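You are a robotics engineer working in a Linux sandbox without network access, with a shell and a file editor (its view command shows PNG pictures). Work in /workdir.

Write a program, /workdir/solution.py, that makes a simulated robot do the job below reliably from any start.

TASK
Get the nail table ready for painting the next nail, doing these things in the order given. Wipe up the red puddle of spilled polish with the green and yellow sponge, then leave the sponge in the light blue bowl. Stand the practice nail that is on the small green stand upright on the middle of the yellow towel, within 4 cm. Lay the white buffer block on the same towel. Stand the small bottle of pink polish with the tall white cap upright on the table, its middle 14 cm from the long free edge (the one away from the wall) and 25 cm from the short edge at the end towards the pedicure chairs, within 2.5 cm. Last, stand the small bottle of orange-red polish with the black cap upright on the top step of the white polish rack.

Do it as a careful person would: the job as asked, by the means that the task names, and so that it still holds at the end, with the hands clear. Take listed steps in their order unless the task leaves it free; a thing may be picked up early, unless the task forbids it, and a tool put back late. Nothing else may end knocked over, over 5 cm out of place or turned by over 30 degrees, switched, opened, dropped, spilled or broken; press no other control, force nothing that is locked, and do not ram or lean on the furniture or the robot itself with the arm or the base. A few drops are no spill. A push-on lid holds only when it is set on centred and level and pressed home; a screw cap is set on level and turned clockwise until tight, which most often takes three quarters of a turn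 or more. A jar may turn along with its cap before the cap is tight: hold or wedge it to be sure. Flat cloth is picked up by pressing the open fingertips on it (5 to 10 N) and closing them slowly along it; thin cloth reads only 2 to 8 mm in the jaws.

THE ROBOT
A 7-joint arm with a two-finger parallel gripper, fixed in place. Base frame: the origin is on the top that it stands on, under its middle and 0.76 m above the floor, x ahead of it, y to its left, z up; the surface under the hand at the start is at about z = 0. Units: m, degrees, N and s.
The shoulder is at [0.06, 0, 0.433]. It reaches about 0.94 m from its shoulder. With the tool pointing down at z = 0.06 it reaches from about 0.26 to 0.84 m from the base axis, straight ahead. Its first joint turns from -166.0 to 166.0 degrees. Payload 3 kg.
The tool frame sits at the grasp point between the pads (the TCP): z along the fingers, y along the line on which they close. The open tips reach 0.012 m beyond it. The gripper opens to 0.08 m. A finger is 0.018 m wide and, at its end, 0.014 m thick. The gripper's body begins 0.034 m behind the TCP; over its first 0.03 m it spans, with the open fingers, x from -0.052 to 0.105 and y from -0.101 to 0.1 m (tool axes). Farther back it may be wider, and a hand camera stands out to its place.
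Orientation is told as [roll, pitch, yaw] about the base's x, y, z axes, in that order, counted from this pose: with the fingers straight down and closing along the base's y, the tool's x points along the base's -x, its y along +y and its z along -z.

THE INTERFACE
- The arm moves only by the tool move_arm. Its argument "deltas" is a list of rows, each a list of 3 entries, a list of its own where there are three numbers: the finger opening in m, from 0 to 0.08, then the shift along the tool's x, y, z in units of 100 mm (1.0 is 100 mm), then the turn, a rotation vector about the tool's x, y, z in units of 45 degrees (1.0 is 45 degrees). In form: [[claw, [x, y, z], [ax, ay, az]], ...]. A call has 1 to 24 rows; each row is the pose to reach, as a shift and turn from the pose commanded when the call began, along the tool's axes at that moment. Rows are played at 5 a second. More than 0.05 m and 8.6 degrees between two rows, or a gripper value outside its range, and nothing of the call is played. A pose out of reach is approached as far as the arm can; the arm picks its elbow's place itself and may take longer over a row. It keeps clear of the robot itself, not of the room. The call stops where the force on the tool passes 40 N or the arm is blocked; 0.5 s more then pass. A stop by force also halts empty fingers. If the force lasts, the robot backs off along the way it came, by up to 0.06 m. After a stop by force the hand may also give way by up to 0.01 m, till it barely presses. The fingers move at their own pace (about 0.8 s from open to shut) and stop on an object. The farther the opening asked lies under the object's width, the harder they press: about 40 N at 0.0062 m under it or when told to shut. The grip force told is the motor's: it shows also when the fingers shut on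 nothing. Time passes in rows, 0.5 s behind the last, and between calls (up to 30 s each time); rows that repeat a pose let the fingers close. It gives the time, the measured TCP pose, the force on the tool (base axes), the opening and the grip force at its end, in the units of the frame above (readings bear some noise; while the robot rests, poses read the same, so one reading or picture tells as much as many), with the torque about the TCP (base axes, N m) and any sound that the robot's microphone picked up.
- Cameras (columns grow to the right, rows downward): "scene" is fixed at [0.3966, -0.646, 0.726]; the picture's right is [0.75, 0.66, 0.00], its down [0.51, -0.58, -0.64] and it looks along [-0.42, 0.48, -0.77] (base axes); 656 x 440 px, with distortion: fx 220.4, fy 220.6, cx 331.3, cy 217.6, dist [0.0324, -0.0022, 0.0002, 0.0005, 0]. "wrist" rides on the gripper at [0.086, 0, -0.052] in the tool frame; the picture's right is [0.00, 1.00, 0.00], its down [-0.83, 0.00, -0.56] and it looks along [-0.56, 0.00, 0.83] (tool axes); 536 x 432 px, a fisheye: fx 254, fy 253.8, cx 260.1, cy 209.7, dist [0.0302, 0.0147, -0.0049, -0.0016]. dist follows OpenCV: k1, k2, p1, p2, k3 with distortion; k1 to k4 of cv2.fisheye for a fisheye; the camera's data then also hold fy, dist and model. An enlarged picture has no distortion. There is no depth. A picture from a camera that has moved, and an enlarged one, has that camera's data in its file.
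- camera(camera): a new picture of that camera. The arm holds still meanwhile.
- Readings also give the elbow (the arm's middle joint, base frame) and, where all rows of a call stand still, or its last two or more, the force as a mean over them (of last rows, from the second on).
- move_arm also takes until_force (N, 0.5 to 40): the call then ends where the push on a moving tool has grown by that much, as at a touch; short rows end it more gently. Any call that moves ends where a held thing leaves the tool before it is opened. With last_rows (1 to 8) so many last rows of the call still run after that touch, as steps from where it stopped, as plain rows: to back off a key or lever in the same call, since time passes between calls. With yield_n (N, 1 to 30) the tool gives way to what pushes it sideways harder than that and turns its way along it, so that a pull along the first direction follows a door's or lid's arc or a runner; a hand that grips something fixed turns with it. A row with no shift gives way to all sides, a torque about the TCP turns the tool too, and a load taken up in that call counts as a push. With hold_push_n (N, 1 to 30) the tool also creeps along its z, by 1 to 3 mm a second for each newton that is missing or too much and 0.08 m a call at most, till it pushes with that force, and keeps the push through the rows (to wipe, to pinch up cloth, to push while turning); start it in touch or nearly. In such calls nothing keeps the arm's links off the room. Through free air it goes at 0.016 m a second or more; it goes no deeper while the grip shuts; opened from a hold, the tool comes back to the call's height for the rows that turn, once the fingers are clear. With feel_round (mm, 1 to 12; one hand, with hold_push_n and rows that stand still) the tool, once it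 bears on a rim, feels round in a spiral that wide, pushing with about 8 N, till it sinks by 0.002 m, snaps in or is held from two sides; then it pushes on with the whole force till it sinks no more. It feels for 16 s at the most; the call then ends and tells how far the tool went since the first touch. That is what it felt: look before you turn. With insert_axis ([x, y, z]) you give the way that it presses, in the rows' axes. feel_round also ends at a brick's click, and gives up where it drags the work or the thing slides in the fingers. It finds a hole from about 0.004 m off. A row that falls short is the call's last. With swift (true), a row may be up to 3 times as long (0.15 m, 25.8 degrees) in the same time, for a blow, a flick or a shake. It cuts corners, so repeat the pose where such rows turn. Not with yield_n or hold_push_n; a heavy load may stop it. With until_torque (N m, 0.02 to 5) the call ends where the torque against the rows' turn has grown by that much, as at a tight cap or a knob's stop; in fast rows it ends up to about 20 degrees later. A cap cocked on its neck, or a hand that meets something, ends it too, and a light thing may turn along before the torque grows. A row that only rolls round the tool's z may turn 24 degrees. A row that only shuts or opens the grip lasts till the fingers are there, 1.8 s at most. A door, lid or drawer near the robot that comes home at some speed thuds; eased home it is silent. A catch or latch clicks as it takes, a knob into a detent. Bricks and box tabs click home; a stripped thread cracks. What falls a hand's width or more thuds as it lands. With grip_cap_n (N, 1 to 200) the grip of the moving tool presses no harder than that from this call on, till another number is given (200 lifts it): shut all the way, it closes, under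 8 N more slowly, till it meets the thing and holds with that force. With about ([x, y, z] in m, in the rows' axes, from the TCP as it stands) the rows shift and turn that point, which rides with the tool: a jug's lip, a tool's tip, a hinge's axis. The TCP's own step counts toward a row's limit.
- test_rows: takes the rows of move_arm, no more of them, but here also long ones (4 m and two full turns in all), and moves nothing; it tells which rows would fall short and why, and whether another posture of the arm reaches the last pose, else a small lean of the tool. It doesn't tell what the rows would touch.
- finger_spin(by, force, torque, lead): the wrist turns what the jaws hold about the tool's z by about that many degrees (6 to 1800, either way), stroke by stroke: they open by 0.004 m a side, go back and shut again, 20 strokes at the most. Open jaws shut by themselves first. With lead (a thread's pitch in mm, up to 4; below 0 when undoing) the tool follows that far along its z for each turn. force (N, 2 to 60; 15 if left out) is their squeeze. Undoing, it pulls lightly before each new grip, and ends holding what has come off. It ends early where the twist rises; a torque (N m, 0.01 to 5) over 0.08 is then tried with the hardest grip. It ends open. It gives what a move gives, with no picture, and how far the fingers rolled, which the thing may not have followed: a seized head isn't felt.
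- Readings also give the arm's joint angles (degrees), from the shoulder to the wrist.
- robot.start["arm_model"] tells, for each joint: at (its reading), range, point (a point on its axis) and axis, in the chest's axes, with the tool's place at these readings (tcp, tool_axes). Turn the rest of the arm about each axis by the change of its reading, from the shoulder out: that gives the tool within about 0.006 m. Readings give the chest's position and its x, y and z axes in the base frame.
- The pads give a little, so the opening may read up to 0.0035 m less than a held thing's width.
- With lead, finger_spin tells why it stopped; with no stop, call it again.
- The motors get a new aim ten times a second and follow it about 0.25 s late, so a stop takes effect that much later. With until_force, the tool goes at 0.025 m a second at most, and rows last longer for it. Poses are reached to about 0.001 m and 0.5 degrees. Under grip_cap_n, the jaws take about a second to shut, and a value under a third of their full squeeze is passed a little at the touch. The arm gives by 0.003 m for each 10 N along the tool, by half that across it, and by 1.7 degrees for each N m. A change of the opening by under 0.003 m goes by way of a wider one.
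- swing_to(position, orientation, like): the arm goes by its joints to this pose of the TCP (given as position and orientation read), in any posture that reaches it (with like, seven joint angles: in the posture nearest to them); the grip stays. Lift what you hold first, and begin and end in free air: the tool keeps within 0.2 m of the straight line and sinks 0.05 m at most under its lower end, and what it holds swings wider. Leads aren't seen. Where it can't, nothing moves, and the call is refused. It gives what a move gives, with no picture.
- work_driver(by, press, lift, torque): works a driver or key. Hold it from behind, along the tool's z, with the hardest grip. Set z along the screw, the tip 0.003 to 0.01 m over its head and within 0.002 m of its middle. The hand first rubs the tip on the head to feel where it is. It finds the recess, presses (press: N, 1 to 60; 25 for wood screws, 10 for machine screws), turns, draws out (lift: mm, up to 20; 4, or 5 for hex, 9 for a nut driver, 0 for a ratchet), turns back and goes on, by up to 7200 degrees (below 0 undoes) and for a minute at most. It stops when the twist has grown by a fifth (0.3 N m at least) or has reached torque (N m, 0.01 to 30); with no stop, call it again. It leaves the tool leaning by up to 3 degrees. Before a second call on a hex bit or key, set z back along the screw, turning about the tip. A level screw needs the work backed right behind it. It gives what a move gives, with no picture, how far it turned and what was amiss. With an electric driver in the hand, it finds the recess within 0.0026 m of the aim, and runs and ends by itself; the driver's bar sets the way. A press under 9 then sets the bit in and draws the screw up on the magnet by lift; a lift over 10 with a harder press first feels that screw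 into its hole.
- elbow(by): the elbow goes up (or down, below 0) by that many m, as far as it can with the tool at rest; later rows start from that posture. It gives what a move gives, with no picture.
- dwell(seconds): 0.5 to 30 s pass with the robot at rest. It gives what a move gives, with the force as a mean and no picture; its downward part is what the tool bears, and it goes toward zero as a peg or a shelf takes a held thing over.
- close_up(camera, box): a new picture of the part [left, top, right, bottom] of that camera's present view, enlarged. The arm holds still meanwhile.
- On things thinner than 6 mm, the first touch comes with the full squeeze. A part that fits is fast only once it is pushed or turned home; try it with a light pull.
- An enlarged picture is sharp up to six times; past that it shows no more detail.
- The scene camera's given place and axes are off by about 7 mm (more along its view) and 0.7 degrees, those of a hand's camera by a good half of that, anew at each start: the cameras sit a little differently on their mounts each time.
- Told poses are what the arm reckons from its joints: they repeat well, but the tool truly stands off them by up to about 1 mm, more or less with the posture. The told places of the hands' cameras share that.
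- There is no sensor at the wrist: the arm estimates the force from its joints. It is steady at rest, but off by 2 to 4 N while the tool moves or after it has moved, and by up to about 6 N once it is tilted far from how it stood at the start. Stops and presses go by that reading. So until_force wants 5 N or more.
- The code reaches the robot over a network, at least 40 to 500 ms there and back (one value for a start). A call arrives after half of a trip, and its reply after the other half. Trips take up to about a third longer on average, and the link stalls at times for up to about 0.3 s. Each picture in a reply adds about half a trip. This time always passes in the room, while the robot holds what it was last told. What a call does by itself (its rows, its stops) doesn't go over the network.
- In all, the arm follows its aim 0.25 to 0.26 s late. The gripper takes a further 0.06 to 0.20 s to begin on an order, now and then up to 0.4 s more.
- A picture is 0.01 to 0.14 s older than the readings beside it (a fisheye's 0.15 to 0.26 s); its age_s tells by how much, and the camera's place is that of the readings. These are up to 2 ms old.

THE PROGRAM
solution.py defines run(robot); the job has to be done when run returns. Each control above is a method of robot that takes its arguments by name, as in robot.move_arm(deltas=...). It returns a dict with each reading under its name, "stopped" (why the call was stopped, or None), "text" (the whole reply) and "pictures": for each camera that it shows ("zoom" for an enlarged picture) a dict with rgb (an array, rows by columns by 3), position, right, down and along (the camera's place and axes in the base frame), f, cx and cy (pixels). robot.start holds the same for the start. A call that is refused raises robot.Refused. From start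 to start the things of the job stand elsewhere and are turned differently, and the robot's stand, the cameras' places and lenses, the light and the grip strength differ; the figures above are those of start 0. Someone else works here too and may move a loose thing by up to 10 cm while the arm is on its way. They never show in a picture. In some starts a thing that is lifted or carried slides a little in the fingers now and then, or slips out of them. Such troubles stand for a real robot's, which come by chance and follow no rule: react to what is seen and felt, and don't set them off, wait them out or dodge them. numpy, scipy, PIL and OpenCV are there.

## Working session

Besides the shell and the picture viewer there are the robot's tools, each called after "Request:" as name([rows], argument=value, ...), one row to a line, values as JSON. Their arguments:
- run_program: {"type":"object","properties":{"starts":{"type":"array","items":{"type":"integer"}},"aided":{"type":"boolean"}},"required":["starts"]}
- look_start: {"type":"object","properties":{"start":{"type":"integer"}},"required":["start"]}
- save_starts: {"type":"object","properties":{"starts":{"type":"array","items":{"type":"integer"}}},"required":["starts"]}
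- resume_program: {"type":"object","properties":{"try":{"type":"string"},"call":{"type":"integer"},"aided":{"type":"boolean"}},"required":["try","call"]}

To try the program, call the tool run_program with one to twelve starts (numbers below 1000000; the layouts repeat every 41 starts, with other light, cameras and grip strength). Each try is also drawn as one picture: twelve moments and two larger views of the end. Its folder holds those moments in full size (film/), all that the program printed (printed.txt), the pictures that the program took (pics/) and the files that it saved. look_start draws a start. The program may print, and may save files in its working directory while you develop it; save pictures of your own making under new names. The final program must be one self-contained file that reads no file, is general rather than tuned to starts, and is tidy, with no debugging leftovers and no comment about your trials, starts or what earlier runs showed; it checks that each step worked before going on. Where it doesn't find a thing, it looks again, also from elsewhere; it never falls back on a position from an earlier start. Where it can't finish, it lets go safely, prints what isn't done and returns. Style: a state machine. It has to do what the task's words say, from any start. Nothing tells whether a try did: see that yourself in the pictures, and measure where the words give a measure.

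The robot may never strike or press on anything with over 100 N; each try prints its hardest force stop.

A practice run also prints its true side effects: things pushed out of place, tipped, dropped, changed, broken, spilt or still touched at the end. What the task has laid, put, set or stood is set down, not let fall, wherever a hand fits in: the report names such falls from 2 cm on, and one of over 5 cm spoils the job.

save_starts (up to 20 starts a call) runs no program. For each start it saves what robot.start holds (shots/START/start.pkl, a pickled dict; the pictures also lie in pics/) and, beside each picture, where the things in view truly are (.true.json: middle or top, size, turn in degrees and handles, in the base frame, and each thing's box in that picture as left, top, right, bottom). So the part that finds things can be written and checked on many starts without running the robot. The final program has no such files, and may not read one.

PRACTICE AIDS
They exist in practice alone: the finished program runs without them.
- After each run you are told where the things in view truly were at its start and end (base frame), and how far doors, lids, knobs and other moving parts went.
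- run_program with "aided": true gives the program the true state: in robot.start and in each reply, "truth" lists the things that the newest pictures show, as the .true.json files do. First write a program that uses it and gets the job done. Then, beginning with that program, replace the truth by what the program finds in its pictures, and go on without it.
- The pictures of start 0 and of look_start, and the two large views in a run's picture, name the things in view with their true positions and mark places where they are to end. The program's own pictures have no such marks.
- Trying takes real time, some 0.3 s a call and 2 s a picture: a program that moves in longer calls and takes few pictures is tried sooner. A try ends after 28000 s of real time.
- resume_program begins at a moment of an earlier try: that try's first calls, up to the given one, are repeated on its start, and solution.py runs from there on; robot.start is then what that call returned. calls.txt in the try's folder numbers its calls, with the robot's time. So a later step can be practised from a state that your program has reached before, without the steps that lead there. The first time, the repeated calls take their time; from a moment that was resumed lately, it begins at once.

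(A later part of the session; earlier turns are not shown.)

Request:
run_program(starts=[98,107,42,43,48,49,51,52,53,54,63,67], aided=true)

```text
start 98: the program ran to its end; ended at 420 s after 238 calls; force stops 2, the hardest at 40 N; side effects: none; picture: runs/024_start98/film.png
truly, at the start (base frame, m): sponge middle [0.299, -0.18, 0.016]; soak bowl middle [0.191, -0.327, 0.028], turned -179.0 degrees; practice nail on the green stand middle [0.327, 0.131, 0.013], turned -15.0 degrees; yellow hand towel middle [0.287, 0.582, 0.003], its own corners [[0.133, 0.432, 0.003], [0.415, 0.427, 0.003], [0.431, 0.714, 0.003], [0.148, 0.72, 0.003]], 100% lying open; white buffer block middle [-0.021, 0.24, 0.013], turned 156.0 degrees; pink polish middle [0.2, 0.1, 0.025], turned -90.0 degrees; nail table top [0.255, 0.025, 0.0], turned 0.0 degrees; coral polish middle [0.26, 0.03, 0.025], turned -70.0 degrees; top step of the polish rack top [0.562, 0.008, 0.061], turned 16.0 degrees; yellow polish brush cap middle [0.583, -0.058, 0.104], turned -63.0 degrees; teal polish brush cap middle [0.568, -0.005, 0.104], turned -78.0 degrees; lilac polish brush cap middle [0.599, -0.111, 0.104], turned -83.0 degrees; taupe polish brush cap middle [0.553, 0.047, 0.104], turned -79.0 degrees; navy polish brush cap middle [0.52, -0.071, 0.054], turned -66.0 degrees; mint polish brush cap middle [0.502, -0.009, 0.054], turned -85.0 degrees; yellow polish middle [0.583, -0.058, 0.087], turned -63.0 degrees
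truly, at the end (base frame, m): sponge middle [0.19, -0.328, 0.036]; soak bowl middle [0.191, -0.327, 0.028], turned -179.0 degrees; practice nail on the green stand middle [0.292, 0.586, 0.018], turned 26.0 degrees; yellow hand towel middle [0.288, 0.582, 0.003], its own corners [[0.133, 0.432, 0.003], [0.415, 0.427, 0.003], [0.431, 0.714, 0.003], [0.148, 0.72, 0.003]], 100% lying open; white buffer block middle [0.368, 0.648, 0.018], turned 175.0 degrees; pink polish middle [0.022, 0.499, 0.025], turned -17.0 degrees; nail table top [0.255, 0.025, 0.0], turned 0.0 degrees; coral polish middle [0.528, 0.111, 0.087], turned 47.0 degrees; top step of the polish rack top [0.562, 0.008, 0.061], turned 16.0 degrees; nail brush middle [0.05, -0.4, 0.017], turned 0.0 degrees; sanitiser spray trigger middle [0.404, -0.49, 0.18], turned to -0.0 degrees (shut 0.0, open 20.0); black emery board middle [0.05, -0.5, 0.002], turned 0.0 degrees; practice nail on the black stand middle [0.209, -0.21, 0.013], turned 0.0 degrees; cotton swab middle [0.325, -0.303, 0.003], turned 8.0 degrees; cotton swab middle [0.325, -0.282, 0.003], turned 4.0 degrees; cotton swab middle [0.325, -0.26, 0.003], turned 0.0 degrees
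truly, parts that move: nail lamp key slides from 0 (shut) to 2 (open) mm: -0 at the start, -0 to -0 on the way, -0 at the end; sanitiser spray trigger turns from 0 (shut) to 20 (open) degrees: -0 at the start, -0 to -0 on the way, -0 at the end; massage lotion pump slides from 0 (shut) to 13 (open) mm: -0 at the start, -0 to -0 on the way, -0 at the end; dial turns from 0 (shut) to 355 (open) degrees: 0 at the start, 0 to 0 on the way, 0 at the end
REACH: the buffer block is not seen under the hand
REACH: the buffer block is not seen under the hand
The table is ready.

start 107: the program ran to its end; ended at 287 s after 152 calls; force stops 0; side effects: sponge was laid on the spill, not wiped over it; picture: runs/024_start107/film.png
truly, at the start (base frame, m): sponge middle [0.106, -0.177, 0.016]; soak bowl middle [0.25, -0.468, 0.028], turned 95.0 degrees; practice nail on the green stand middle [0.423, 0.106, 0.013], turned -57.0 degrees; yellow hand towel middle [0.287, 0.582, 0.003], its own corners [[0.133, 0.432, 0.003], [0.415, 0.427, 0.003], [0.431, 0.714, 0.003], [0.148, 0.72, 0.003]], 100% lying open; white buffer block middle [0.202, 0.376, 0.013], turned -93.0 degrees; pink polish middle [0.2, 0.1, 0.025], turned -90.0 degrees; nail table top [0.255, 0.025, 0.0], turned 0.0 degrees; coral polish middle [0.26, 0.03, 0.025], turned -70.0 degrees; top step of the polish rack top [0.585, -0.06, 0.061], turned 0.0 degrees; nail lamp key middle [0.36, 0.3, 0.099], slid to -0.0 (shut 0.0, open 0.002); black polish brush cap middle [0.523, 0.07, 0.054], turned -88.0 degrees; nail lamp middle [0.4, 0.3, 0.049], turned 0.0 degrees; black polish middle [0.523, 0.07, 0.037], turned -88.0 degrees; nail lamp plug middle [0.624, 0.47, 0.2], turned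 -90.0 degrees; taupe polish brush cap middle [0.587, -0.02, 0.104], turned -95.0 degrees; white polish brush cap middle [0.523, 0.005, 0.054], turned -84.0 degrees
truly, at the end (base frame, m): sponge middle [0.111, -0.208, 0.016]; soak bowl middle [0.25, -0.468, 0.028], turned 95.0 degrees; practice nail on the green stand middle [0.423, 0.106, 0.013], turned -57.0 degrees; yellow hand towel middle [0.287, 0.582, 0.003], its own corners [[0.133, 0.432, 0.003], [0.415, 0.427, 0.003], [0.431, 0.714, 0.003], [0.148, 0.72, 0.003]], 100% lying open; white buffer block middle [0.202, 0.376, 0.013], turned -93.0 degrees; pink polish middle [0.2, 0.1, 0.025], turned -90.0 degrees; nail table top [0.255, 0.025, 0.0], turned 0.0 degrees; coral polish middle [0.26, 0.03, 0.025], turned -70.0 degrees; top step of the polish rack top [0.585, -0.06, 0.061], turned 0.0 degrees; nail brush middle [0.05, -0.4, 0.017], turned 0.0 degrees; sanitiser spray trigger middle [0.404, -0.49, 0.18], turned to -0.0 degrees (shut 0.0, open 20.0); black emery board middle [0.05, -0.5, 0.002], turned 0.0 degrees; practice nail on the black stand middle [0.209, -0.21, 0.013], turned 0.0 degrees; cotton swab middle [0.325, -0.303, 0.003], turned 8.0 degrees; pumice stone middle [0.23, -0.6, 0.016], turned 20.0 degrees; cotton swab middle [0.325, -0.282, 0.003], turned 4.0 degrees
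truly, parts that move: nail lamp key slides from 0 (shut) to 2 (open) mm: -0 at the start, -0 to -0 on the way, -0 at the end; sanitiser spray trigger turns from 0 (shut) to 20 (open) degrees: -0 at the start, -0 to -0 on the way, -0 at the end; massage lotion pump slides from 0 (shut) to 13 (open) mm: -0 at the start, -0 to -0 on the way, -0 at the end
REACH: the hand has no room to take the sponge
REACH: the hand has no room to take the sponge
REACH: the hand has no room to take the sponge
REACH: the hand has no room to take the sponge
REACH: the hand has no room to take the sponge
REACH: the hand has no room to take the sponge
REACH: the hand has no room to take the sponge
REACH: the hand has no room to take the sponge
REACH: the hand has no room to take the sponge
Not done: wipe up the puddle; leave the sponge in the bowl; stand the practice nail on the middle of the towel; lay the buffer block on the towel; stand the pink polish at its place; stand the orange-red polish on the rack's top step.

start 42: the program ran to its end; ended at 256 s after 156 calls; force stops 0; side effects: none; picture: runs/024_start42/film.png
truly, at the start (base frame, m): sponge middle [0.376, -0.029, 0.016]; soak bowl middle [0.24, -0.26, 0.028], turned 0.0 degrees; practice nail on the green stand middle [0.377, 0.262, 0.013], turned 149.0 degrees; yellow hand towel middle [0.287, 0.732, 0.003], its own corners [[0.133, 0.582, 0.003], [0.415, 0.577, 0.003], [0.431, 0.864, 0.003], [0.148, 0.87, 0.003]], 100% lying open; white buffer block middle [0.112, 0.508, 0.013], turned -62.0 degrees; pink polish middle [0.2, 0.25, 0.025], turned -90.0 degrees; nail table top [0.255, 0.175, 0.0], turned 0.0 degrees; coral polish middle [0.26, 0.18, 0.025], turned -70.0 degrees; top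 step of the polish rack top [0.587, 0.143, 0.061], turned 6.0 degrees; yellow polish brush cap middle [0.596, 0.074, 0.104], turned -74.0 degrees; lilac polish brush cap middle [0.602, 0.019, 0.104], turned -94.0 degrees; teal polish brush cap middle [0.59, 0.128, 0.104], turned -88.0 degrees; yellow polish middle [0.596, 0.074, 0.087], turned -74.0 degrees; taupe polish brush cap middle [0.585, 0.183, 0.104], turned -89.0 degrees; navy polish brush cap middle [0.532, 0.072, 0.054], turned -76.0 degrees; lilac polish middle [0.602, 0.019, 0.087], turned -94.0 degrees
truly, at the end (base frame, m): sponge middle [0.241, -0.261, 0.036]; soak bowl middle [0.24, -0.26, 0.028], turned 0.0 degrees; practice nail on the green stand middle [0.292, 0.74, 0.018], turned -174.0 degrees; yellow hand towel middle [0.287, 0.733, 0.003], its own corners [[0.133, 0.582, 0.003], [0.415, 0.58, 0.003], [0.43, 0.863, 0.003], [0.148, 0.87, 0.003]], 100% lying open; white buffer block middle [0.217, 0.674, 0.018], turned -91.0 degrees; nail table top [0.255, 0.175, 0.0], turned 0.0 degrees; coral polish middle [0.574, 0.251, 0.087], turned 99.0 degrees; top step of the polish rack top [0.587, 0.143, 0.061], turned 6.0 degrees; sanitiser spray trigger middle [0.404, -0.34, 0.18], turned to -0.0 degrees (shut 0.0, open 20.0); pumice stone middle [0.23, -0.45, 0.016], turned 20.0 degrees; sanitiser spray middle [0.435, -0.34, 0.112], turned 0.0 degrees; nail brush middle [0.05, -0.25, 0.017], turned 0.0 degrees; black emery board middle [0.05, -0.35, 0.002], turned 0.0 degrees; spa disinfectant cap middle [0.565, -0.32, 0.174], turned -90.0 degrees; practice nail on the blue stand middle [0.4, -0.23, 0.013], turned 0.0 degrees; cotton swab middle [0.325, -0.153, 0.003], turned 8.0 degrees
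truly, parts that move: nail lamp key slides from 0 (shut) to 2 (open) mm: -0 at the start, -0 to -0 on the way, -0 at the end; sanitiser spray trigger turns from 0 (shut) to 20 (open) degrees: -0 at the start, -0 to -0 on the way, -0 at the end; massage lotion pump slides from 0 (shut) to 13 (open) mm: -0 at the start, -0 to -0 on the way, -0 at the end; dial turns from 0 (shut) to 355 (open) degrees: 0 at the start, 0 to 0 on the way, 0 at the end
The table is ready.

start 43: the program ran to its end; ended at 279 s after 170 calls; force stops 0; side effects: none; picture: runs/024_start43/film.png
truly, at the start (base frame, m): sponge middle [0.096, -0.259, 0.016]; soak bowl middle [0.24, -0.41, 0.028], turned 0.0 degrees; practice nail on the green stand middle [0.414, 0.095, 0.013], turned 150.0 degrees; yellow hand towel middle [0.287, 0.582, 0.003], its own corners [[0.133, 0.432, 0.003], [0.415, 0.427, 0.003], [0.431, 0.714, 0.003], [0.148, 0.72, 0.003]], 100% lying open; white buffer block middle [0.203, 0.31, 0.013], turned 41.0 degrees; pink polish middle [0.2, 0.1, 0.025], turned -90.0 degrees; nail table top [0.255, 0.025, 0.0], turned 0.0 degrees; coral polish middle [0.26, 0.03, 0.025], turned -70.0 degrees; top step of the polish rack top [0.585, -0.071, 0.061], turned 8.0 degrees; nail lamp key middle [0.36, 0.3, 0.099], slid to -0.0 (shut 0.0, open 0.002); nail lamp middle [0.4, 0.3, 0.049], turned 0.0 degrees; massage lotion pump middle [0.561, 0.54, 0.156], slid to -0.0 (shut 0.0, open 0.013); lotion cup middle [0.46, 0.7, 0.025], turned 0.0 degrees; massage lotion bottle middle [0.575, 0.54, 0.061], turned -90.0 degrees; pink polish brush cap middle [0.2, 0.1, 0.042], turned -90.0 degrees
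truly, at the end (base frame, m): sponge middle [0.24, -0.411, 0.036]; soak bowl middle [0.24, -0.41, 0.028], turned 0.0 degrees; practice nail on the green stand middle [0.293, 0.593, 0.018], turned -171.0 degrees; yellow hand towel middle [0.288, 0.582, 0.003], its own corners [[0.134, 0.433, 0.003], [0.415, 0.427, 0.003], [0.431, 0.714, 0.003], [0.148, 0.72, 0.003]], 100% lying open; white buffer block middle [0.288, 0.52, 0.018], turned -4.0 degrees; pink polish middle [0.02, 0.499, 0.025], turned -15.0 degrees; nail table top [0.255, 0.025, 0.0], turned 0.0 degrees; coral polish middle [0.573, 0.036, 0.087], turned 80.0 degrees; top step of the polish rack top [0.585, -0.071, 0.061], turned 8.0 degrees; sanitiser spray trigger middle [0.404, -0.49, 0.18], turned to -0.0 degrees (shut 0.0, open 20.0); practice nail on the black stand middle [0.209, -0.21, 0.013], turned 0.0 degrees; nail brush middle [0.05, -0.4, 0.017], turned 0.0 degrees; cotton swab middle [0.325, -0.303, 0.003], turned 8.0 degrees; cotton swab middle [0.325, -0.282, 0.003], turned 4.0 degrees; cotton swab middle [0.325, -0.26, 0.003], turned 0.0 degrees; sanitiser spray middle [0.435, -0.49, 0.112], turned 0.0 degrees
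truly, parts that move: nail lamp key slides from 0 (shut) to 2 (open) mm: -0 at the start, -0 to -0 on the way, -0 at the end; massage lotion pump slides from 0 (shut) to 13 (open) mm: -0 at the start, -0 to -0 on the way, -0 at the end; sanitiser spray trigger turns from 0 (shut) to 20 (open) degrees: -0 at the start, -0 to -0 on the way, -0 at the end; dial turns from 0 (shut) to 355 (open) degrees: 0 at the start, 0 to 0 on the way, 0 at the end
The table is ready.

start 48: the program ran to its end; ended at 311 s after 184 calls; force stops 0; side effects: none; picture: runs/024_start48/film.png
truly, at the start (base frame, m): sponge middle [0.25, -0.141, 0.016]; soak bowl middle [0.01, -0.297, 0.028], turned 30.0 degrees; practice nail on the green stand middle [0.497, 0.052, 0.013], turned 16.0 degrees; yellow hand towel middle [0.756, 0.421, 0.003], its own corners [[0.541, 0.424, 0.003], [0.737, 0.221, 0.003], [0.951, 0.413, 0.003], [0.755, 0.617, 0.003]], 100% lying open; white buffer block middle [0.514, 0.244, 0.013], turned 154.0 degrees; pink polish middle [0.353, 0.142, 0.025], turned -135.0 degrees; nail table top [0.339, 0.05, 0.0], turned -45.0 degrees; coral polish middle [0.346, 0.05, 0.025], turned -115.0 degrees; top step of the polish rack top [0.513, -0.244, 0.061], turned -45.0 degrees; coral polish brush cap middle [0.346, 0.05, 0.042], turned -115.0 degrees; nail lamp key middle [0.608, 0.17, 0.099], slid to -0.0 (shut 0.0, open 0.002); black polish brush cap middle [0.561, -0.108, 0.054], turned -133.0 degrees; pink polish brush cap middle [0.353, 0.142, 0.042], turned -135.0 degrees; white polish brush cap middle [0.515, -0.154, 0.054], turned -129.0 degrees; taupe polish brush cap middle [0.542, -0.217, 0.104], turned -140.0 degrees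; black polish middle [0.561, -0.108, 0.037], turned -133.0 degrees
truly, at the end (base frame, m): sponge middle [0.01, -0.297, 0.036]; soak bowl middle [0.01, -0.297, 0.028], turned 30.0 degrees; practice nail on the green stand middle [0.744, 0.409, 0.018], turned 26.0 degrees; yellow hand towel middle [0.756, 0.421, 0.003], its own corners [[0.541, 0.424, 0.003], [0.737, 0.221, 0.003], [0.951, 0.413, 0.003], [0.755, 0.617, 0.003]], 100% lying open; white buffer block middle [0.666, 0.429, 0.018], turned 162.0 degrees; pink polish middle [0.511, 0.55, 0.025], turned -106.0 degrees; nail table top [0.339, 0.05, 0.0], turned -45.0 degrees; coral polish middle [0.591, -0.166, 0.087], turned 39.0 degrees; top step of the polish rack top [0.513, -0.244, 0.061], turned -45.0 degrees; sanitiser spray trigger middle [0.081, -0.42, 0.18], turned to -0.0 degrees (shut 0.0, open 20.0); sanitiser spray middle [0.103, -0.442, 0.112], turned -45.0 degrees; spa disinfectant cap middle [0.209, -0.519, 0.174], turned -135.0 degrees; pumice stone middle [-0.12, -0.375, 0.016], turned -25.0 degrees; salt tub lid middle [0.11, -0.605, 0.081], turned -135.0 degrees; practice nail on the blue stand middle [0.156, -0.339, 0.013], turned -45.0 degrees; teaspoon middle [-0.014, -0.523, 0.007], turned -35.0 degrees
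truly, parts that move: nail lamp key slides from 0 (shut) to 2 (open) mm: -0 at the start, -0 to -0 on the way, -0 at the end; sanitiser spray trigger turns from 0 (shut) to 20 (open) degrees: -0 at the start, -0 to -0 on the way, -0 at the end; massage lotion pump slides from 0 (shut) to 13 (open) mm: -0 at the start, -0 to -0 on the way, -0 at the end; dial turns from 0 (shut) to 355 (open) degrees: 0 at the start, 0 to 0 on the way, 0 at the end
The table is ready.

start 49: the program ran to its end; ended at 293 s after 154 calls; force stops 0; side effects: none; picture: runs/024_start49/film.png
truly, at the start (base frame, m): sponge middle [0.245, -0.212, 0.016]; soak bowl middle [0.021, -0.318, 0.028], turned -45.0 degrees; practice nail on the green stand middle [0.501, -0.027, 0.013], turned -30.0 degrees; yellow hand towel middle [0.756, 0.35, 0.003], its own corners [[0.541, 0.353, 0.003], [0.737, 0.15, 0.003], [0.951, 0.342, 0.003], [0.755, 0.546, 0.003]], 100% lying open; white buffer block middle [0.563, 0.229, 0.013], turned -52.0 degrees; pink polish middle [0.354, 0.071, 0.025], turned -135.0 degrees; nail table top [0.339, -0.021, 0.0], turned -45.0 degrees; coral polish middle [0.346, -0.021, 0.025], turned -115.0 degrees; top step of the polish rack top [0.513, -0.315, 0.061], turned -45.0 degrees; taupe polish brush cap middle [0.542, -0.288, 0.104], turned -140.0 degrees; teal polish brush cap middle [0.503, -0.327, 0.104], turned -139.0 degrees; yellow polish brush cap middle [0.465, -0.366, 0.104], turned -125.0 degrees; mint polish brush cap middle [0.469, -0.271, 0.054], turned -146.0 degrees; white polish brush cap middle [0.515, -0.225, 0.054], turned -129.0 degrees; taupe polish middle [0.542, -0.288, 0.087], turned -140.0 degrees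; navy polish brush cap middle [0.423, -0.317, 0.054], turned -127.0 degrees
truly, at the end (base frame, m): sponge middle [0.021, -0.318, 0.036]; soak bowl middle [0.021, -0.318, 0.028], turned -45.0 degrees; practice nail on the green stand middle [0.765, 0.353, 0.018], turned -32.0 degrees; yellow hand towel middle [0.757, 0.349, 0.003], its own corners [[0.543, 0.353, 0.003], [0.737, 0.149, 0.003], [0.951, 0.342, 0.003], [0.754, 0.544, 0.003]], 100% lying open; white buffer block middle [0.668, 0.355, 0.018], turned -47.0 degrees; pink polish middle [0.51, 0.48, 0.025], turned -105.0 degrees; nail table top [0.339, -0.021, 0.0], turned -45.0 degrees; coral polish middle [0.59, -0.238, 0.087], turned 48.0 degrees; top step of the polish rack top [0.513, -0.315, 0.061], turned -45.0 degrees; sanitiser spray trigger middle [0.081, -0.491, 0.18], turned to -0.0 degrees (shut 0.0, open 20.0); sanitiser spray middle [0.103, -0.513, 0.112], turned -45.0 degrees; pumice stone middle [-0.12, -0.445, 0.016], turned -25.0 degrees; nail brush middle [-0.106, -0.177, 0.017], turned -45.0 degrees; black emery board middle [-0.177, -0.247, 0.002], turned -45.0 degrees; spa disinfectant cap middle [0.208, -0.59, 0.174], turned -135.0 degrees; practice nail on the blue stand middle [0.156, -0.41, 0.013], turned -45.0 degrees
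truly, parts that move: nail lamp key slides from 0 (shut) to 2 (open) mm: -0 at the start, -0 to -0 on the way, -0 at the end; sanitiser spray trigger turns from 0 (shut) to 20 (open) degrees: -0 at the start, -0 to -0 on the way, -0 at the end; massage lotion pump slides from 0 (shut) to 13 (open) mm: -0 at the start, -0 to -0 on the way, -0 at the end; dial turns from 0 (shut) to 355 (open) degrees: 0 at the start, 0 to 0 on the way, 0 at the end
The table is ready.

start 51: the program ran to its end; ended at 298 s after 174 calls; force stops 0; side effects: none; picture: runs/024_start51/film.png
truly, at the start (base frame, m): sponge middle [0.114, -0.19, 0.016]; soak bowl middle [0.24, -0.41, 0.028], turned 0.0 degrees; practice nail on the green stand middle [0.423, 0.086, 0.013], turned -118.0 degrees; yellow hand towel middle [0.287, 0.582, 0.003], its own corners [[0.133, 0.432, 0.003], [0.415, 0.427, 0.003], [0.431, 0.714, 0.003], [0.148, 0.72, 0.003]], 100% lying open; white buffer block middle [0.214, 0.185, 0.013], turned 38.0 degrees; pink polish middle [0.2, 0.1, 0.025], turned -90.0 degrees; nail table top [0.255, 0.025, 0.0], turned 0.0 degrees; coral polish middle [0.26, 0.03, 0.025], turned -70.0 degrees; top step of the polish rack top [0.585, -0.06, 0.061], turned 0.0 degrees; nail lamp key middle [0.36, 0.3, 0.099], slid to -0.0 (shut 0.0, open 0.002); massage lotion pump middle [0.561, 0.54, 0.156], slid to -0.0 (shut 0.0, open 0.013); nail lamp middle [0.4, 0.3, 0.049], turned 0.0 degrees; nail lamp plug middle [0.624, 0.47, 0.2], turned -90.0 degrees; lotion cup middle [0.46, 0.7, 0.025], turned 0.0 degrees; massage lotion bottle middle [0.575, 0.54, 0.061], turned -90.0 degrees; nail lamp cord middle [0.584, 0.407, 0.036]
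truly, at the end (base frame, m): sponge middle [0.24, -0.411, 0.036]; soak bowl middle [0.24, -0.41, 0.028], turned 0.0 degrees; practice nail on the green stand middle [0.29, 0.586, 0.018], turned -67.0 degrees; yellow hand towel middle [0.288, 0.582, 0.003], its own corners [[0.133, 0.433, 0.003], [0.415, 0.427, 0.003], [0.431, 0.714, 0.003], [0.149, 0.719, 0.003]], 100% lying open; white buffer block middle [0.221, 0.591, 0.018], turned 85.0 degrees; pink polish middle [0.021, 0.499, 0.025], turned -25.0 degrees; nail table top [0.255, 0.025, 0.0], turned 0.0 degrees; coral polish middle [0.585, 0.046, 0.087], turned 92.0 degrees; top step of the polish rack top [0.585, -0.06, 0.061], turned 0.0 degrees; sanitiser spray trigger middle [0.404, -0.49, 0.18], turned to -0.0 degrees (shut 0.0, open 20.0); nail brush middle [0.05, -0.4, 0.017], turned 0.0 degrees; practice nail on the black stand middle [0.209, -0.21, 0.013], turned 0.0 degrees; cotton swab middle [0.325, -0.303, 0.003], turned 8.0 degrees; cotton swab middle [0.325, -0.282, 0.003], turned 4.0 degrees; cotton swab middle [0.325, -0.26, 0.003], turned 0.0 degrees; sanitiser spray middle [0.435, -0.49, 0.112], turned 0.0 degrees
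truly, parts that move: nail lamp key slides from 0 (shut) to 2 (open) mm: -0 at the start, -0 to -0 on the way, -0 at the end; massage lotion pump slides from 0 (shut) to 13 (open) mm: -0 at the start, -0 to -0 on the way, -0 at the end; sanitiser spray trigger turns from 0 (shut) to 20 (open) degrees: -0 at the start, -0 to -0 on the way, -0 at the end; dial turns from 0 (shut) to 355 (open) degrees: 0 at the start, 0 to 0 on the way, 0 at the end
The table is ready.

start 52: the program ran to its end; ended at 274 s after 167 calls; force stops 0; side effects: none; picture: runs/024_start52/film.png
truly, at the start (base frame, m): sponge middle [0.295, 0.028, 0.016]; soak bowl middle [0.24, -0.21, 0.028], turned 0.0 degrees; practice nail on the green stand middle [0.389, 0.254, 0.013], turned 178.0 degrees; yellow hand towel middle [0.287, 0.782, 0.003], its own corners [[0.133, 0.632, 0.003], [0.415, 0.627, 0.003], [0.431, 0.914, 0.003], [0.148, 0.92, 0.003]], 100% lying open; white buffer block middle [0.11, 0.455, 0.013], turned -64.0 degrees; pink polish middle [0.2, 0.3, 0.025], turned -90.0 degrees; nail table top [0.255, 0.225, 0.0], turned 0.0 degrees; coral polish middle [0.26, 0.23, 0.025], turned -70.0 degrees; top step of the polish rack top [0.585, 0.14, 0.061], turned 0.0 degrees; coral polish brush cap middle [0.26, 0.23, 0.042], turned -70.0 degrees; pink polish brush cap middle [0.2, 0.3, 0.042], turned -90.0 degrees; black polish brush cap middle [0.523, 0.27, 0.054], turned -88.0 degrees; nail lamp key middle [0.36, 0.5, 0.099], slid to -0.0 (shut 0.0, open 0.002); white polish brush cap middle [0.523, 0.205, 0.054], turned -84.0 degrees; taupe polish brush cap middle [0.587, 0.18, 0.104], turned -95.0 degrees; black polish middle [0.523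, 0.27, 0.037], turned -88.0 degrees
truly, at the end (base frame, m): sponge middle [0.24, -0.21, 0.037]; soak bowl middle [0.24, -0.21, 0.028], turned 0.0 degrees; practice nail on the green stand middle [0.287, 0.782, 0.018], turned 68.0 degrees; yellow hand towel middle [0.287, 0.782, 0.003], its own corners [[0.133, 0.632, 0.003], [0.415, 0.627, 0.003], [0.431, 0.914, 0.003], [0.148, 0.92, 0.003]], 100% lying open; pink polish middle [0.015, 0.706, 0.025], turned -60.0 degrees; nail table top [0.255, 0.225, 0.0], turned 0.0 degrees; coral polish middle [0.585, 0.249, 0.087], turned 90.0 degrees; top step of the polish rack top [0.585, 0.14, 0.061], turned 0.0 degrees; sanitiser spray trigger middle [0.404, -0.29, 0.18], turned to -0.0 degrees (shut 0.0, open 20.0); sanitiser spray middle [0.435, -0.29, 0.112], turned 0.0 degrees; spa disinfectant cap middle [0.565, -0.27, 0.174], turned -90.0 degrees; pumice stone middle [0.23, -0.4, 0.016], turned 20.0 degrees; practice nail on the blue stand middle [0.4, -0.18, 0.013], turned 0.0 degrees; cuticle oil cap middle [0.57, -0.175, 0.104], turned -90.0 degrees; spa disinfectant middle [0.565, -0.27, 0.089], turned -90.0 degrees; salt tub lid middle [0.556, -0.4, 0.081], turned -90.0 degrees
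truly, parts that move: nail lamp key slides from 0 (shut) to 2 (open) mm: -0 at the start, -0 to -0 on the way, -0 at the end; sanitiser spray trigger turns from 0 (shut) to 20 (open) degrees: -0 at the start, -0 to -0 on the way, -0 at the end; massage lotion pump slides from 0 (shut) to 13 (open) mm: -0 at the start, -0 to -0 on the way, -0 at the end; dial turns from 0 (shut) to 355 (open) degrees: 0 at the start, 0 to 0 on the way, 0 at the end
The table is ready.

start 53: the program ran to its end; ended at 282 s after 170 calls; force stops 0; side effects: none; picture: runs/024_start53/film.png
truly, at the start (base frame, m): sponge middle [0.376, 0.018, 0.016]; soak bowl middle [0.287, -0.21, 0.028], turned 10.0 degrees; practice nail on the green stand middle [0.297, 0.313, 0.013], turned -74.0 degrees; yellow hand towel middle [0.287, 0.782, 0.003], its own corners [[0.133, 0.632, 0.003], [0.415, 0.627, 0.003], [0.431, 0.914, 0.003], [0.148, 0.92, 0.003]], 100% lying open; white buffer block middle [0.039, 0.584, 0.013], turned 148.0 degrees; pink polish middle [0.2, 0.3, 0.025], turned -90.0 degrees; nail table top [0.255, 0.225, 0.0], turned 0.0 degrees; coral polish middle [0.26, 0.23, 0.025], turned -70.0 degrees; top step of the polish rack top [0.585, 0.113, 0.061], turned -1.0 degrees; pink polish brush cap middle [0.2, 0.3, 0.042], turned -90.0 degrees; nail lamp key middle [0.36, 0.5, 0.099], slid to -0.0 (shut 0.0, open 0.002); coral polish brush cap middle [0.26, 0.23, 0.042], turned -70.0 degrees; nail lamp middle [0.4, 0.5, 0.049], turned 0.0 degrees; practice nail on the gold stand middle [0.185, 0.14, 0.013], turned 0.0 degrees; black polish brush cap middle [0.525, 0.245, 0.054], turned -89.0 degrees; black polish middle [0.525, 0.245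, 0.037], turned -89.0 degrees
truly, at the end (base frame, m): sponge middle [0.288, -0.209, 0.036]; soak bowl middle [0.287, -0.21, 0.028], turned 10.0 degrees; practice nail on the green stand middle [0.29, 0.792, 0.018], turned 127.0 degrees; yellow hand towel middle [0.287, 0.782, 0.003], its own corners [[0.133, 0.632, 0.003], [0.415, 0.627, 0.003], [0.431, 0.914, 0.003], [0.148, 0.92, 0.003]], 100% lying open; white buffer block middle [0.219, 0.722, 0.018], turned 146.0 degrees; pink polish middle [0.016, 0.707, 0.025], turned -66.0 degrees; nail table top [0.255, 0.225, 0.0], turned 0.0 degrees; coral polish middle [0.59, 0.224, 0.087], turned 90.0 degrees; top step of the polish rack top [0.585, 0.113, 0.061], turned -1.0 degrees; sanitiser spray trigger middle [0.404, -0.29, 0.18], turned to -0.0 degrees (shut 0.0, open 20.0); sanitiser spray middle [0.435, -0.29, 0.112], turned 0.0 degrees; spa disinfectant cap middle [0.565, -0.27, 0.174], turned -90.0 degrees; pumice stone middle [0.23, -0.4, 0.016], turned 20.0 degrees; practice nail on the blue stand middle [0.4, -0.18, 0.013], turned 0.0 degrees; teaspoon middle [0.41, -0.43, 0.007], turned 10.0 degrees; salt tub lid middle [0.556, -0.4, 0.081], turned -90.0 degrees
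truly, parts that move: nail lamp key slides from 0 (shut) to 2 (open) mm: -0 at the start, -0 to -0 on the way, -0 at the end; sanitiser spray trigger turns from 0 (shut) to 20 (open) degrees: -0 at the start, -0 to -0 on the way, -0 at the end; massage lotion pump slides from 0 (shut) to 13 (open) mm: -0 at the start, -0 to -0 on the way, -0 at the end; dial turns from 0 (shut) to 355 (open) degrees: 0 at the start, 0 to 0 on the way, 0 at the end
GRIP: the pink polish has left the fingers
The table is ready.

start 54: the program ran to its end; ended at 488 s after 276 calls; force stops 0; side effects: none; picture: runs/024_start54/film.png
truly, at the start (base frame, m): sponge middle [0.377, 0.005, 0.016]; soak bowl middle [0.239, -0.222, 0.028], turned 98.0 degrees; practice nail on the green stand middle [0.322, 0.345, 0.013], turned -156.0 degrees; yellow hand towel middle [0.287, 0.782, 0.003], its own corners [[0.133, 0.632, 0.003], [0.415, 0.627, 0.003], [0.431, 0.914, 0.003], [0.148, 0.92, 0.003]], 100% lying open; white buffer block middle [0.234, 0.512, 0.013], turned -147.0 degrees; pink polish middle [0.2, 0.3, 0.025], turned -90.0 degrees; nail table top [0.255, 0.225, 0.0], turned 0.0 degrees; coral polish middle [0.26, 0.23, 0.025], turned -70.0 degrees; pink polish brush cap middle [0.2, 0.3, 0.042], turned -90.0 degrees; nail lamp key middle [0.36, 0.5, 0.099], slid to -0.0 (shut 0.0, open 0.002)
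truly, at the end (base frame, m): sponge middle [0.24, -0.222, 0.036]; soak bowl middle [0.239, -0.222, 0.028], turned 98.0 degrees; practice nail on the green stand middle [0.29, 0.785, 0.018], turned 176.0 degrees; yellow hand towel middle [0.287, 0.782, 0.003], its own corners [[0.133, 0.632, 0.003], [0.415, 0.628, 0.003], [0.43, 0.913, 0.004], [0.148, 0.92, 0.003]], 100% lying open; white buffer block middle [0.285, 0.719, 0.018], turned -154.0 degrees; pink polish middle [0.021, 0.699, 0.025], turned -60.0 degrees; coral polish middle [0.596, 0.27, 0.087], turned 102.0 degrees; top step of the polish rack top [0.582, 0.163, 0.061], turned -8.0 degrees; sanitiser spray trigger middle [0.404, -0.29, 0.18], turned to -0.0 degrees (shut 0.0, open 20.0); sanitiser spray middle [0.435, -0.29, 0.112], turned 0.0 degrees; spa disinfectant cap middle [0.565, -0.27, 0.174], turned -90.0 degrees; pumice stone middle [0.23, -0.4, 0.016], turned 20.0 degrees; practice nail on the blue stand middle [0.4, -0.18, 0.013], turned 0.0 degrees; cuticle oil cap middle [0.57, -0.175, 0.104], turned -90.0 degrees; spa disinfectant middle [0.565, -0.27, 0.089], turned -90.0 degrees; salt tub lid middle [0.556, -0.4, 0.081], turned -90.0 degrees
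truly, parts that move: nail lamp key slides from 0 (shut) to 2 (open) mm: -0 at the start, -0 to -0 on the way, -0 at the end; sanitiser spray trigger turns from 0 (shut) to 20 (open) degrees: -0 at the start, -0 to -0 on the way, -0 at the end; massage lotion pump slides from 0 (shut) to 13 (open) mm: -0 at the start, -0 to -0 on the way, -0 at the end; dial turns from 0 (shut) to 355 (open) degrees: 0 at the start, 0 to 0 on the way, 0 at the end
REACH: the hand has no room to take the buffer block
REACH: the hand has no room to take the buffer block
REACH: the hand has no room to take the buffer block
REACH: the hand has no room to take the buffer block
REACH: the hand has no room to take the buffer block
REACH: the hand has no room to take the buffer block
REACH: the hand has no room to take the buffer block
The table is ready.

start 63: the program ran to its end; ended at 283 s after 176 calls; force stops 0; side effects: none; picture: runs/024_start63/film.png
truly, at the start (base frame, m): sponge middle [0.119, -0.228, 0.016]; soak bowl middle [0.269, -0.448, 0.028], turned 141.0 degrees; practice nail on the green stand middle [0.378, 0.13, 0.013], turned 11.0 degrees; yellow hand towel middle [0.287, 0.582, 0.003], its own corners [[0.133, 0.432, 0.003], [0.415, 0.427, 0.003], [0.431, 0.714, 0.003], [0.148, 0.72, 0.003]], 100% lying open; white buffer block middle [0.106, 0.25, 0.013], turned 144.0 degrees; pink polish middle [0.2, 0.1, 0.025], turned -90.0 degrees; nail table top [0.255, 0.025, 0.0], turned 0.0 degrees; coral polish middle [0.26, 0.03, 0.025], turned -70.0 degrees; top step of the polish rack top [0.552, 0.01, 0.061], turned 7.0 degrees; nail lamp key middle [0.36, 0.3, 0.099], slid to -0.0 (shut 0.0, open 0.002); nail lamp middle [0.4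, 0.3, 0.049], turned 0.0 degrees; pink polish brush cap middle [0.2, 0.1, 0.042], turned -90.0 degrees; massage lotion pump middle [0.561, 0.54, 0.156], slid to -0.0 (shut 0.0, open 0.013)
truly, at the end (base frame, m): sponge middle [0.269, -0.448, 0.036]; soak bowl middle [0.269, -0.448, 0.028], turned 141.0 degrees; practice nail on the green stand middle [0.292, 0.59, 0.018], turned 53.0 degrees; yellow hand towel middle [0.287, 0.582, 0.003], its own corners [[0.133, 0.432, 0.003], [0.415, 0.427, 0.003], [0.431, 0.714, 0.003], [0.148, 0.72, 0.003]], 100% lying open; white buffer block middle [0.222, 0.597, 0.018], turned 116.0 degrees; pink polish middle [0.022, 0.503, 0.025], turned -22.0 degrees; nail table top [0.255, 0.025, 0.0], turned 0.0 degrees; coral polish middle [0.541, 0.12, 0.087], turned 64.0 degrees; top step of the polish rack top [0.552, 0.01, 0.061], turned 7.0 degrees; sanitiser spray trigger middle [0.404, -0.49, 0.18], turned to -0.0 degrees (shut 0.0, open 20.0); nail brush middle [0.05, -0.4, 0.017], turned 0.0 degrees; practice nail on the black stand middle [0.209, -0.21, 0.013], turned 0.0 degrees; cotton swab middle [0.325, -0.303, 0.003], turned 8.0 degrees; cotton swab middle [0.325, -0.282, 0.003], turned 4.0 degrees; black emery board middle [0.05, -0.5, 0.002], turned 0.0 degrees; cotton swab middle [0.325, -0.26, 0.003], turned 0.0 degrees
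truly, parts that move: nail lamp key slides from 0 (shut) to 2 (open) mm: -0 at the start, -0 to -0 on the way, -0 at the end; massage lotion pump slides from 0 (shut) to 13 (open) mm: -0 at the start, -0 to -0 on the way, -0 at the end; sanitiser spray trigger turns from 0 (shut) to 20 (open) degrees: -0 at the start, -0 to -0 on the way, -0 at the end; dial turns from 0 (shut) to 355 (open) degrees: 0 at the start, 0 to 0 on the way, 0 at the end
The table is ready.

start 67: the program ran to its end; ended at 343 s after 183 calls; force stops 1, the hardest at 40 N; side effects: none; picture: runs/024_start67/film.png
truly, at the start (base frame, m): sponge middle [0.386, 0.018, 0.016]; soak bowl middle [0.251, -0.232, 0.028], turned 67.0 degrees; practice nail on the green stand middle [0.316, 0.3, 0.013], turned -155.0 degrees; yellow hand towel middle [0.287, 0.782, 0.003], its own corners [[0.133, 0.632, 0.003], [0.415, 0.627, 0.003], [0.431, 0.914, 0.003], [0.148, 0.92, 0.003]], 100% lying open; white buffer block middle [0.13, 0.252, 0.013], turned 7.0 degrees; pink polish middle [0.2, 0.3, 0.025], turned -90.0 degrees; nail table top [0.255, 0.225, 0.0], turned 0.0 degrees; coral polish middle [0.26, 0.23, 0.025], turned -70.0 degrees; top step of the polish rack top [0.585, 0.14, 0.061], turned 0.0 degrees; black polish brush cap middle [0.523, 0.27, 0.054], turned -88.0 degrees; taupe polish brush cap middle [0.587, 0.18, 0.104], turned -95.0 degrees; white polish brush cap middle [0.523, 0.205, 0.054], turned -84.0 degrees; taupe polish middle [0.587, 0.18, 0.087], turned -95.0 degrees; teal polish brush cap middle [0.587, 0.125, 0.104], turned -94.0 degrees; black polish middle [0.523, 0.27, 0.037], turned -88.0 degrees; mint polish brush cap middle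 [0.523, 0.14, 0.054], turned -101.0 degrees
truly, at the end (base frame, m): sponge middle [0.25, -0.233, 0.036]; soak bowl middle [0.251, -0.232, 0.028], turned 67.0 degrees; practice nail on the green stand middle [0.286, 0.783, 0.018], turned -2.0 degrees; yellow hand towel middle [0.286, 0.783, 0.003], its own corners [[0.132, 0.635, 0.003], [0.414, 0.63, 0.003], [0.429, 0.912, 0.003], [0.148, 0.92, 0.003]], 100% lying open; white buffer block middle [0.219, 0.793, 0.018], turned -122.0 degrees; pink polish middle [0.023, 0.699, 0.025], turned -57.0 degrees; nail table top [0.255, 0.225, 0.0], turned 0.0 degrees; coral polish middle [0.585, 0.249, 0.087], turned 86.0 degrees; top step of the polish rack top [0.585, 0.14, 0.061], turned 0.0 degrees; sanitiser spray trigger middle [0.404, -0.29, 0.18], turned to -0.0 degrees (shut 0.0, open 20.0); pumice stone middle [0.23, -0.4, 0.016], turned 20.0 degrees; sanitiser spray middle [0.435, -0.29, 0.112], turned 0.0 degrees; spa disinfectant cap middle [0.565, -0.27, 0.174], turned -90.0 degrees; black emery board middle [0.05, -0.3, 0.002], turned 0.0 degrees; nail brush middle [0.05, -0.2, 0.017], turned 0.0 degrees; teaspoon middle [0.41, -0.43, 0.007], turned 10.0 degrees
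truly, parts that move: sanitiser spray trigger turns from 0 (shut) to 20 (open) degrees: -0 at the start, -0 to -0 on the way, -0 at the end; nail lamp key slides from 0 (shut) to 2 (open) mm: -0 at the start, -0 to -0 on the way, -0 at the end; dial turns from 0 (shut) to 355 (open) degrees: 0 at the start, 0 to 0 on the way, 0 at the end; massage lotion pump slides from 0 (shut) to 13 (open) mm: -0 at the start, -0 to -0 on the way, -0 at the end
REACH: the practice nail is not seen under the hand
The table is ready.
```

```bash
cd /workdir; cat dev/lg dev/sl; grep -v "^   [0-9]" runs/024_start107/log.txt | sed -n 1,60p | cut -c1-200
```

```text
#!/bin/bash
# lg folder pattern nlines [nth]
grep -m${4:-1} -A$3 "$2" /workdir/runs/$1/log.txt | tail -n $(($3+1)) | sed 's/move_//; s/ cpu=.*//; s/  */ /g; s/; the commanded.*//; s/stopped in row/STOP/; s/the force on the tool changed.*//' | cut -c1-170
#!/bin/bash
# sl folder from_call to_call : short log
awk -v a=$2 -v b=$3 '{ if ($1 ~ /^[0-9]+$/) n=$1; if (n>=a && n<=b) print }' /workdir/runs/$1/log.txt | grep -v ' camera$\|^  path' | sed 's/move_//; s/ cpu=.*//; s/  */ /g; s/; the commanded.*//; s/stopped in row/STOP/; s/the force on the tool changed.*//; s/q=\[[^]]*\]//; s/ t=[0-9]*//' | cut -c1-175
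SURVEY [sponge] cpu=0
  cal [ 2.3 -0.5 -0.2  4.2 -4.7  0.5]
  path n=1 top=0.36 cost=1.2
  path n=2 top=0.34 cost=2.1
  path n=1 top=0.33 cost=1.4
  path n=1 top=0.31 cost=1.7
  path n=3 top=0.40 cost=3.3
  path n=2 top=0.36 cost=2.0
  path n=2 top=0.32 cost=2.2
  path n=1 top=0.27 cost=1.6
  cal [ 2.6  0.1 -2.6  3.1 -2.6 -4.2]
  find towel n=11 score=0.90 [0.293 0.589 0.   ] yaw=86 up=1.00 err [5.7 7.5] 
  find polish rack n=11 score=0.82 [ 0.587 -0.06   0.   ] yaw=0 up=1.00 err [ 2.3 -0. ] tyaw=0
  find bowl n=11 score=0.84 [ 0.253 -0.468  0.   ] yaw=69 up=1.00 err [ 2.8 -0.4] tyaw=95
  find sponge n=11 score=0.95 [ 0.108 -0.176  0.   ] yaw=1 up=1.00 err [2.1 0.9] 
  find practice nail n=11 score=0.74 [0.424 0.107 0.   ] yaw=-59 up=1.00 err [1.5 0.5] tyaw=-57
  find buffer block n=11 score=0.91 [0.203 0.375 0.   ] yaw=87 up=1.00 err [ 0.7 -0.8] tyaw=-93
  find pink polish n=11 score=0.82 [0.202 0.102 0.   ] yaw=93 up=1.00 err [2.  1.6] tyaw=-90
  find orange-red polish n=11 score=0.70 [0.261 0.03  0.   ] yaw=115 up=1.00 err [0.7 0.5] tyaw=-70
REACH [sponge] cpu=7
  plan p=[ 0.108 -0.164  0.046] az=-74 r=0.17 tw=-175 tilt=-35 cost=39 hold None open 0.0  DRAG [ 0.0021 -0.09    0.    ] clear [0.0237]
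  path n=4 top=0.24 cost=4.2
  find sponge n=1 score=0.97 [ 0.107 -0.177  0.   ] yaw=2 up=1.00 err [ 1.  -0.2] 
  find sponge n=1 score=0.96 [ 0.107 -0.177  0.   ] yaw=2 up=1.00 err [1.  0.1] 
DRAG [sponge] cpu=9
      inhand [36.  3. 46.  0.]
      inhand [26.  3. 17.  0.]
      inhand [ 5. -1. 18.  0.]
      truth: sponge [ 0.105 -0.206  0.017] -> [ 0.107 -0.185  0.016] tilt None
  find sponge n=1 score=0.96 [ 0.107 -0.184  0.   ] yaw=2 up=1.00 err [0.1 1.4] 
REACH [sponge] cpu=9
  plan p=[ 0.107 -0.172  0.046] az=-75 r=0.18 tw=-177 tilt=-35 cost=38 hold None open 0.0  DRAG [ 0.0189 -0.088   0.    ] clear [0.0302]
  path n=1 top=0.12 cost=1.1
  find sponge n=1 score=0.97 [ 0.107 -0.185  0.   ] yaw=2 up=1.00 err [0.4 0.1] 
  find sponge n=1 score=0.96 [ 0.107 -0.185  0.   ] yaw=2 up=1.00 err [0.3 0.1] 
DRAG [sponge] cpu=12
      inhand [36.  3. 47.  0.]
      inhand [26.  2. 17.  0.]
      inhand [ 3.  3. 19.  0.]
      truth: sponge [ 0.115 -0.222  0.019] -> [ 0.11  -0.199  0.016] tilt None
  find sponge n=1 score=0.96 [ 0.11  -0.198  0.   ] yaw=4 up=1.00 err [0.4 1.2] 
REACH [sponge] cpu=12
  plan p=[ 0.11  -0.186  0.046] az=-75 r=0.19 tw=-179 tilt=-35 cost=38 hold None open 0.0  DRAG [ 0.0057 -0.0898  0.    ] clear [0.0322]
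  path n=1 top=0.12 cost=1.1
  find sponge n=1 score=0.97 [ 0.111 -0.199  0.   ] yaw=3 up=1.00 err [ 0.7 -0.4] 
  find sponge n=1 score=0.97 [ 0.111 -0.199  0.   ] yaw=4 up=1.00 err [ 0.8 -0.3] 
DRAG [sponge] cpu=14
      inhand [35.  3. 47.  0.]
      inhand [26.  3. 17.  0.]
      inhand [ 6. -1. 18.  0.]
      truth: sponge [ 0.11  -0.226  0.017] -> [ 0.11  -0.205  0.016] tilt None
  find sponge n=1 score=0.96 [ 0.111 -0.204  0.   ] yaw=3 up=1.00 err [0.9 1.1] 
REACH [sponge] cpu=15
  plan p=[ 0.11  -0.192  0.046] az=-75 r=0.20 tw=-178 tilt=-35 cost=37 hold None open 0.0  DRAG [ 0.013  -0.0586  0.    ] clear [0.032]
  path n=1 top=0.12 cost=1.1
  find sponge n=1 score=0.97 [ 0.111 -0.205  0.   ] yaw=2 up=1.00 err [ 1.  -0.3] 
  find sponge n=1 score=0.96 [ 0.111 -0.205  0.   ] yaw=3 up=1.00 err [ 1.1 -0.1] 
DRAG [sponge] cpu=18
      inhand [36.  3. 46.  0.]
      inhand [23.  4. 15.  0.]
```

```bash
cd /workdir; grep -n "buffer" -A1 runs/024_start98/log.txt | grep -v "^[0-9]*-   [0-9]" | grep -v '^--' | cut -c1-200 | head -50; echo; grep -n "40 N\|passed\|force" runs/024_start98/log.txt runs/024_start67/log.txt | grep -v until_force | cut -c1-250
```

```text
45:  find buffer block n=11 score=0.98 [-0.018  0.237  0.   ] yaw=156 up=1.00 err [ 2.5 -2.9] tyaw=156
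46-  find pink polish n=11 score=0.83 [0.199 0.098 0.   ] yaw=107 up=1.00 err [-0.6 -2.5] tyaw=-90
128:REACH [buffer block] cpu=12
129-  plan p=[-0.046  0.249  0.04 ] az=113 r=0.27 tw=37 tilt=35 cost=85 hold None open 0.0  DRAG [ 0.1796 -0.0121  0.    ] clear [0.0144]
134:  find buffer block n=1 score=0.98 [-0.021  0.238  0.   ] yaw=156 up=1.00 err [ 0.1 -1.9] tyaw=156
137:  find buffer block n=1 score=0.98 [-0.021  0.238  0.   ] yaw=156 up=1.00 err [-0.1 -2.1] tyaw=156
138:DRAG [buffer block] cpu=18
147:  find buffer block n=1 score=0.97 [0.048 0.231 0.   ] yaw=156 up=1.00 err [ 0.2 -2. ] tyaw=156
148:REACH [buffer block] cpu=18
149-  plan p=[0.048 0.231 0.04 ] az=93 r=0.23 tw=-3 tilt=35 cost=50 hold None open 0.0  DRAG [-0.0936  0.0902  0.    ] clear [0.0069]
153:  find buffer block n=1 score=0.98 [0.049 0.231 0.   ] yaw=156 up=1.00 err [ 0.8 -1.6] tyaw=156
156:  find buffer block n=1 score=0.00 [0.049 0.231 0.   ] yaw=156 up=1.00 err [ 0.8 -1.6] tyaw=156
157:!!! Trouble('the buffer block is not seen under the hand')
158:RECOVER [buffer block] cpu=24
161:SEARCH [buffer block] cpu=24
162-  chosen p=[0.034 0.31  0.201] az=95 r=0.31 tw=-5 tilt=20 clear [0.08]
174:  find buffer block n=2 score=0.94 [0.049 0.231 0.   ] yaw=156 up=1.00 err [ 0.5 -1.5] tyaw=156
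175:REACH [buffer block] cpu=25
176-  plan p=[0.049 0.231 0.04 ] az=93 r=0.23 tw=-3 tilt=35 cost=51 hold None open 0.0  DRAG [-0.094   0.0898  0.    ] clear [0.0069]
184:  find buffer block n=1 score=0.98 [0.049 0.232 0.   ] yaw=156 up=1.00 err [ 0.7 -1.4] tyaw=156
187:  find buffer block n=1 score=0.99 [0.05  0.232 0.   ] yaw=156 up=1.00 err [ 1.6 -1.5] tyaw=156
188:DRAG [buffer block] cpu=31
197:  find buffer block n=1 score=0.98 [0.043 0.236 0.   ] yaw=156 up=1.00 err [ 0.8 -1.4] tyaw=157
198:REACH [buffer block] cpu=31
199-  plan p=[0.043 0.235 0.04 ] az=94 r=0.24 tw=-2 tilt=35 cost=46 hold None open 0.0  DRAG [-0.0936  0.0902  0.    ] clear [0.0144]
204:  find buffer block n=1 score=0.98 [0.043 0.235 0.   ] yaw=156 up=1.00 err [ 0.6 -1.6] tyaw=157
207:  find buffer block n=1 score=0.00 [0.043 0.235 0.   ] yaw=156 up=1.00 err [ 0.6 -1.6] tyaw=157
208:!!! Trouble('the buffer block is not seen under the hand')
209:RECOVER [buffer block] cpu=38
212:SEARCH [buffer block] cpu=38
213-  chosen p=[0.028 0.314 0.201] az=96 r=0.32 tw=-4 tilt=20 clear [0.08]
225:  find buffer block n=2 score=0.94 [0.042 0.235 0.   ] yaw=156 up=1.00 err [ 0.4 -1.5] tyaw=157
226:REACH [buffer block] cpu=38
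227-  plan p=[0.042 0.235 0.04 ] az=94 r=0.24 tw=-2 tilt=35 cost=49 hold None open 0.0  DRAG [-0.0942  0.0896  0.    ] clear [0.0106]
235:  find buffer block n=1 score=0.98 [0.043 0.235 0.   ] yaw=156 up=1.00 err [ 0.6 -1.7] tyaw=157
238:  find buffer block n=1 score=0.99 [0.043 0.235 0.   ] yaw=156 up=1.00 err [ 1.3 -1.5] tyaw=157
239:DRAG [buffer block] cpu=44
248:  find buffer block n=1 score=0.98 [0.035 0.241 0.   ] yaw=156 up=1.00 err [ 0.1 -0.4] tyaw=157
249:REACH [buffer block] cpu=45
250-  plan p=[0.021 0.246 0.04 ] az=99 r=0.25 tw=2 tilt=35 cost=47 hold None open 0.0  DRAG [ 0.1796 -0.0113  0.    ] clear [0.02]
254:  find buffer block n=1 score=0.98 [0.035 0.24  0.   ] yaw=156 up=1.00 err [ 0.2 -0.5] tyaw=157
257:  find buffer block n=1 score=0.98 [0.035 0.241 0.   ] yaw=157 up=1.00 err [-0.4  0.2] tyaw=157
258:DRAG [buffer block] cpu=50
268:  find buffer block n=1 score=0.99 [0.186 0.236 0.   ] yaw=157 up=1.00 err [ 0.2 -0.6] tyaw=157
269:REACH [buffer block] cpu=50
270-  plan p=[0.186 0.236 0.016] az=62 r=0.27 tw=65 tilt=10 cost=11 hold [0.    0.    0.016] open 0.053   clear [0.0098]
275:  find buffer block n=1 score=0.99 [0.184 0.236 0.   ] yaw=158 up=1.00 err [-1.8 -1.1] tyaw=157
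278:  find buffer block n=1 score=0.98 [0.184 0.236 0.   ] yaw=158 up=1.00 err [-2.3 -0.5] tyaw=157
279:GRIP [buffer block] cpu=51
284:CARRY [buffer block] cpu=51
```

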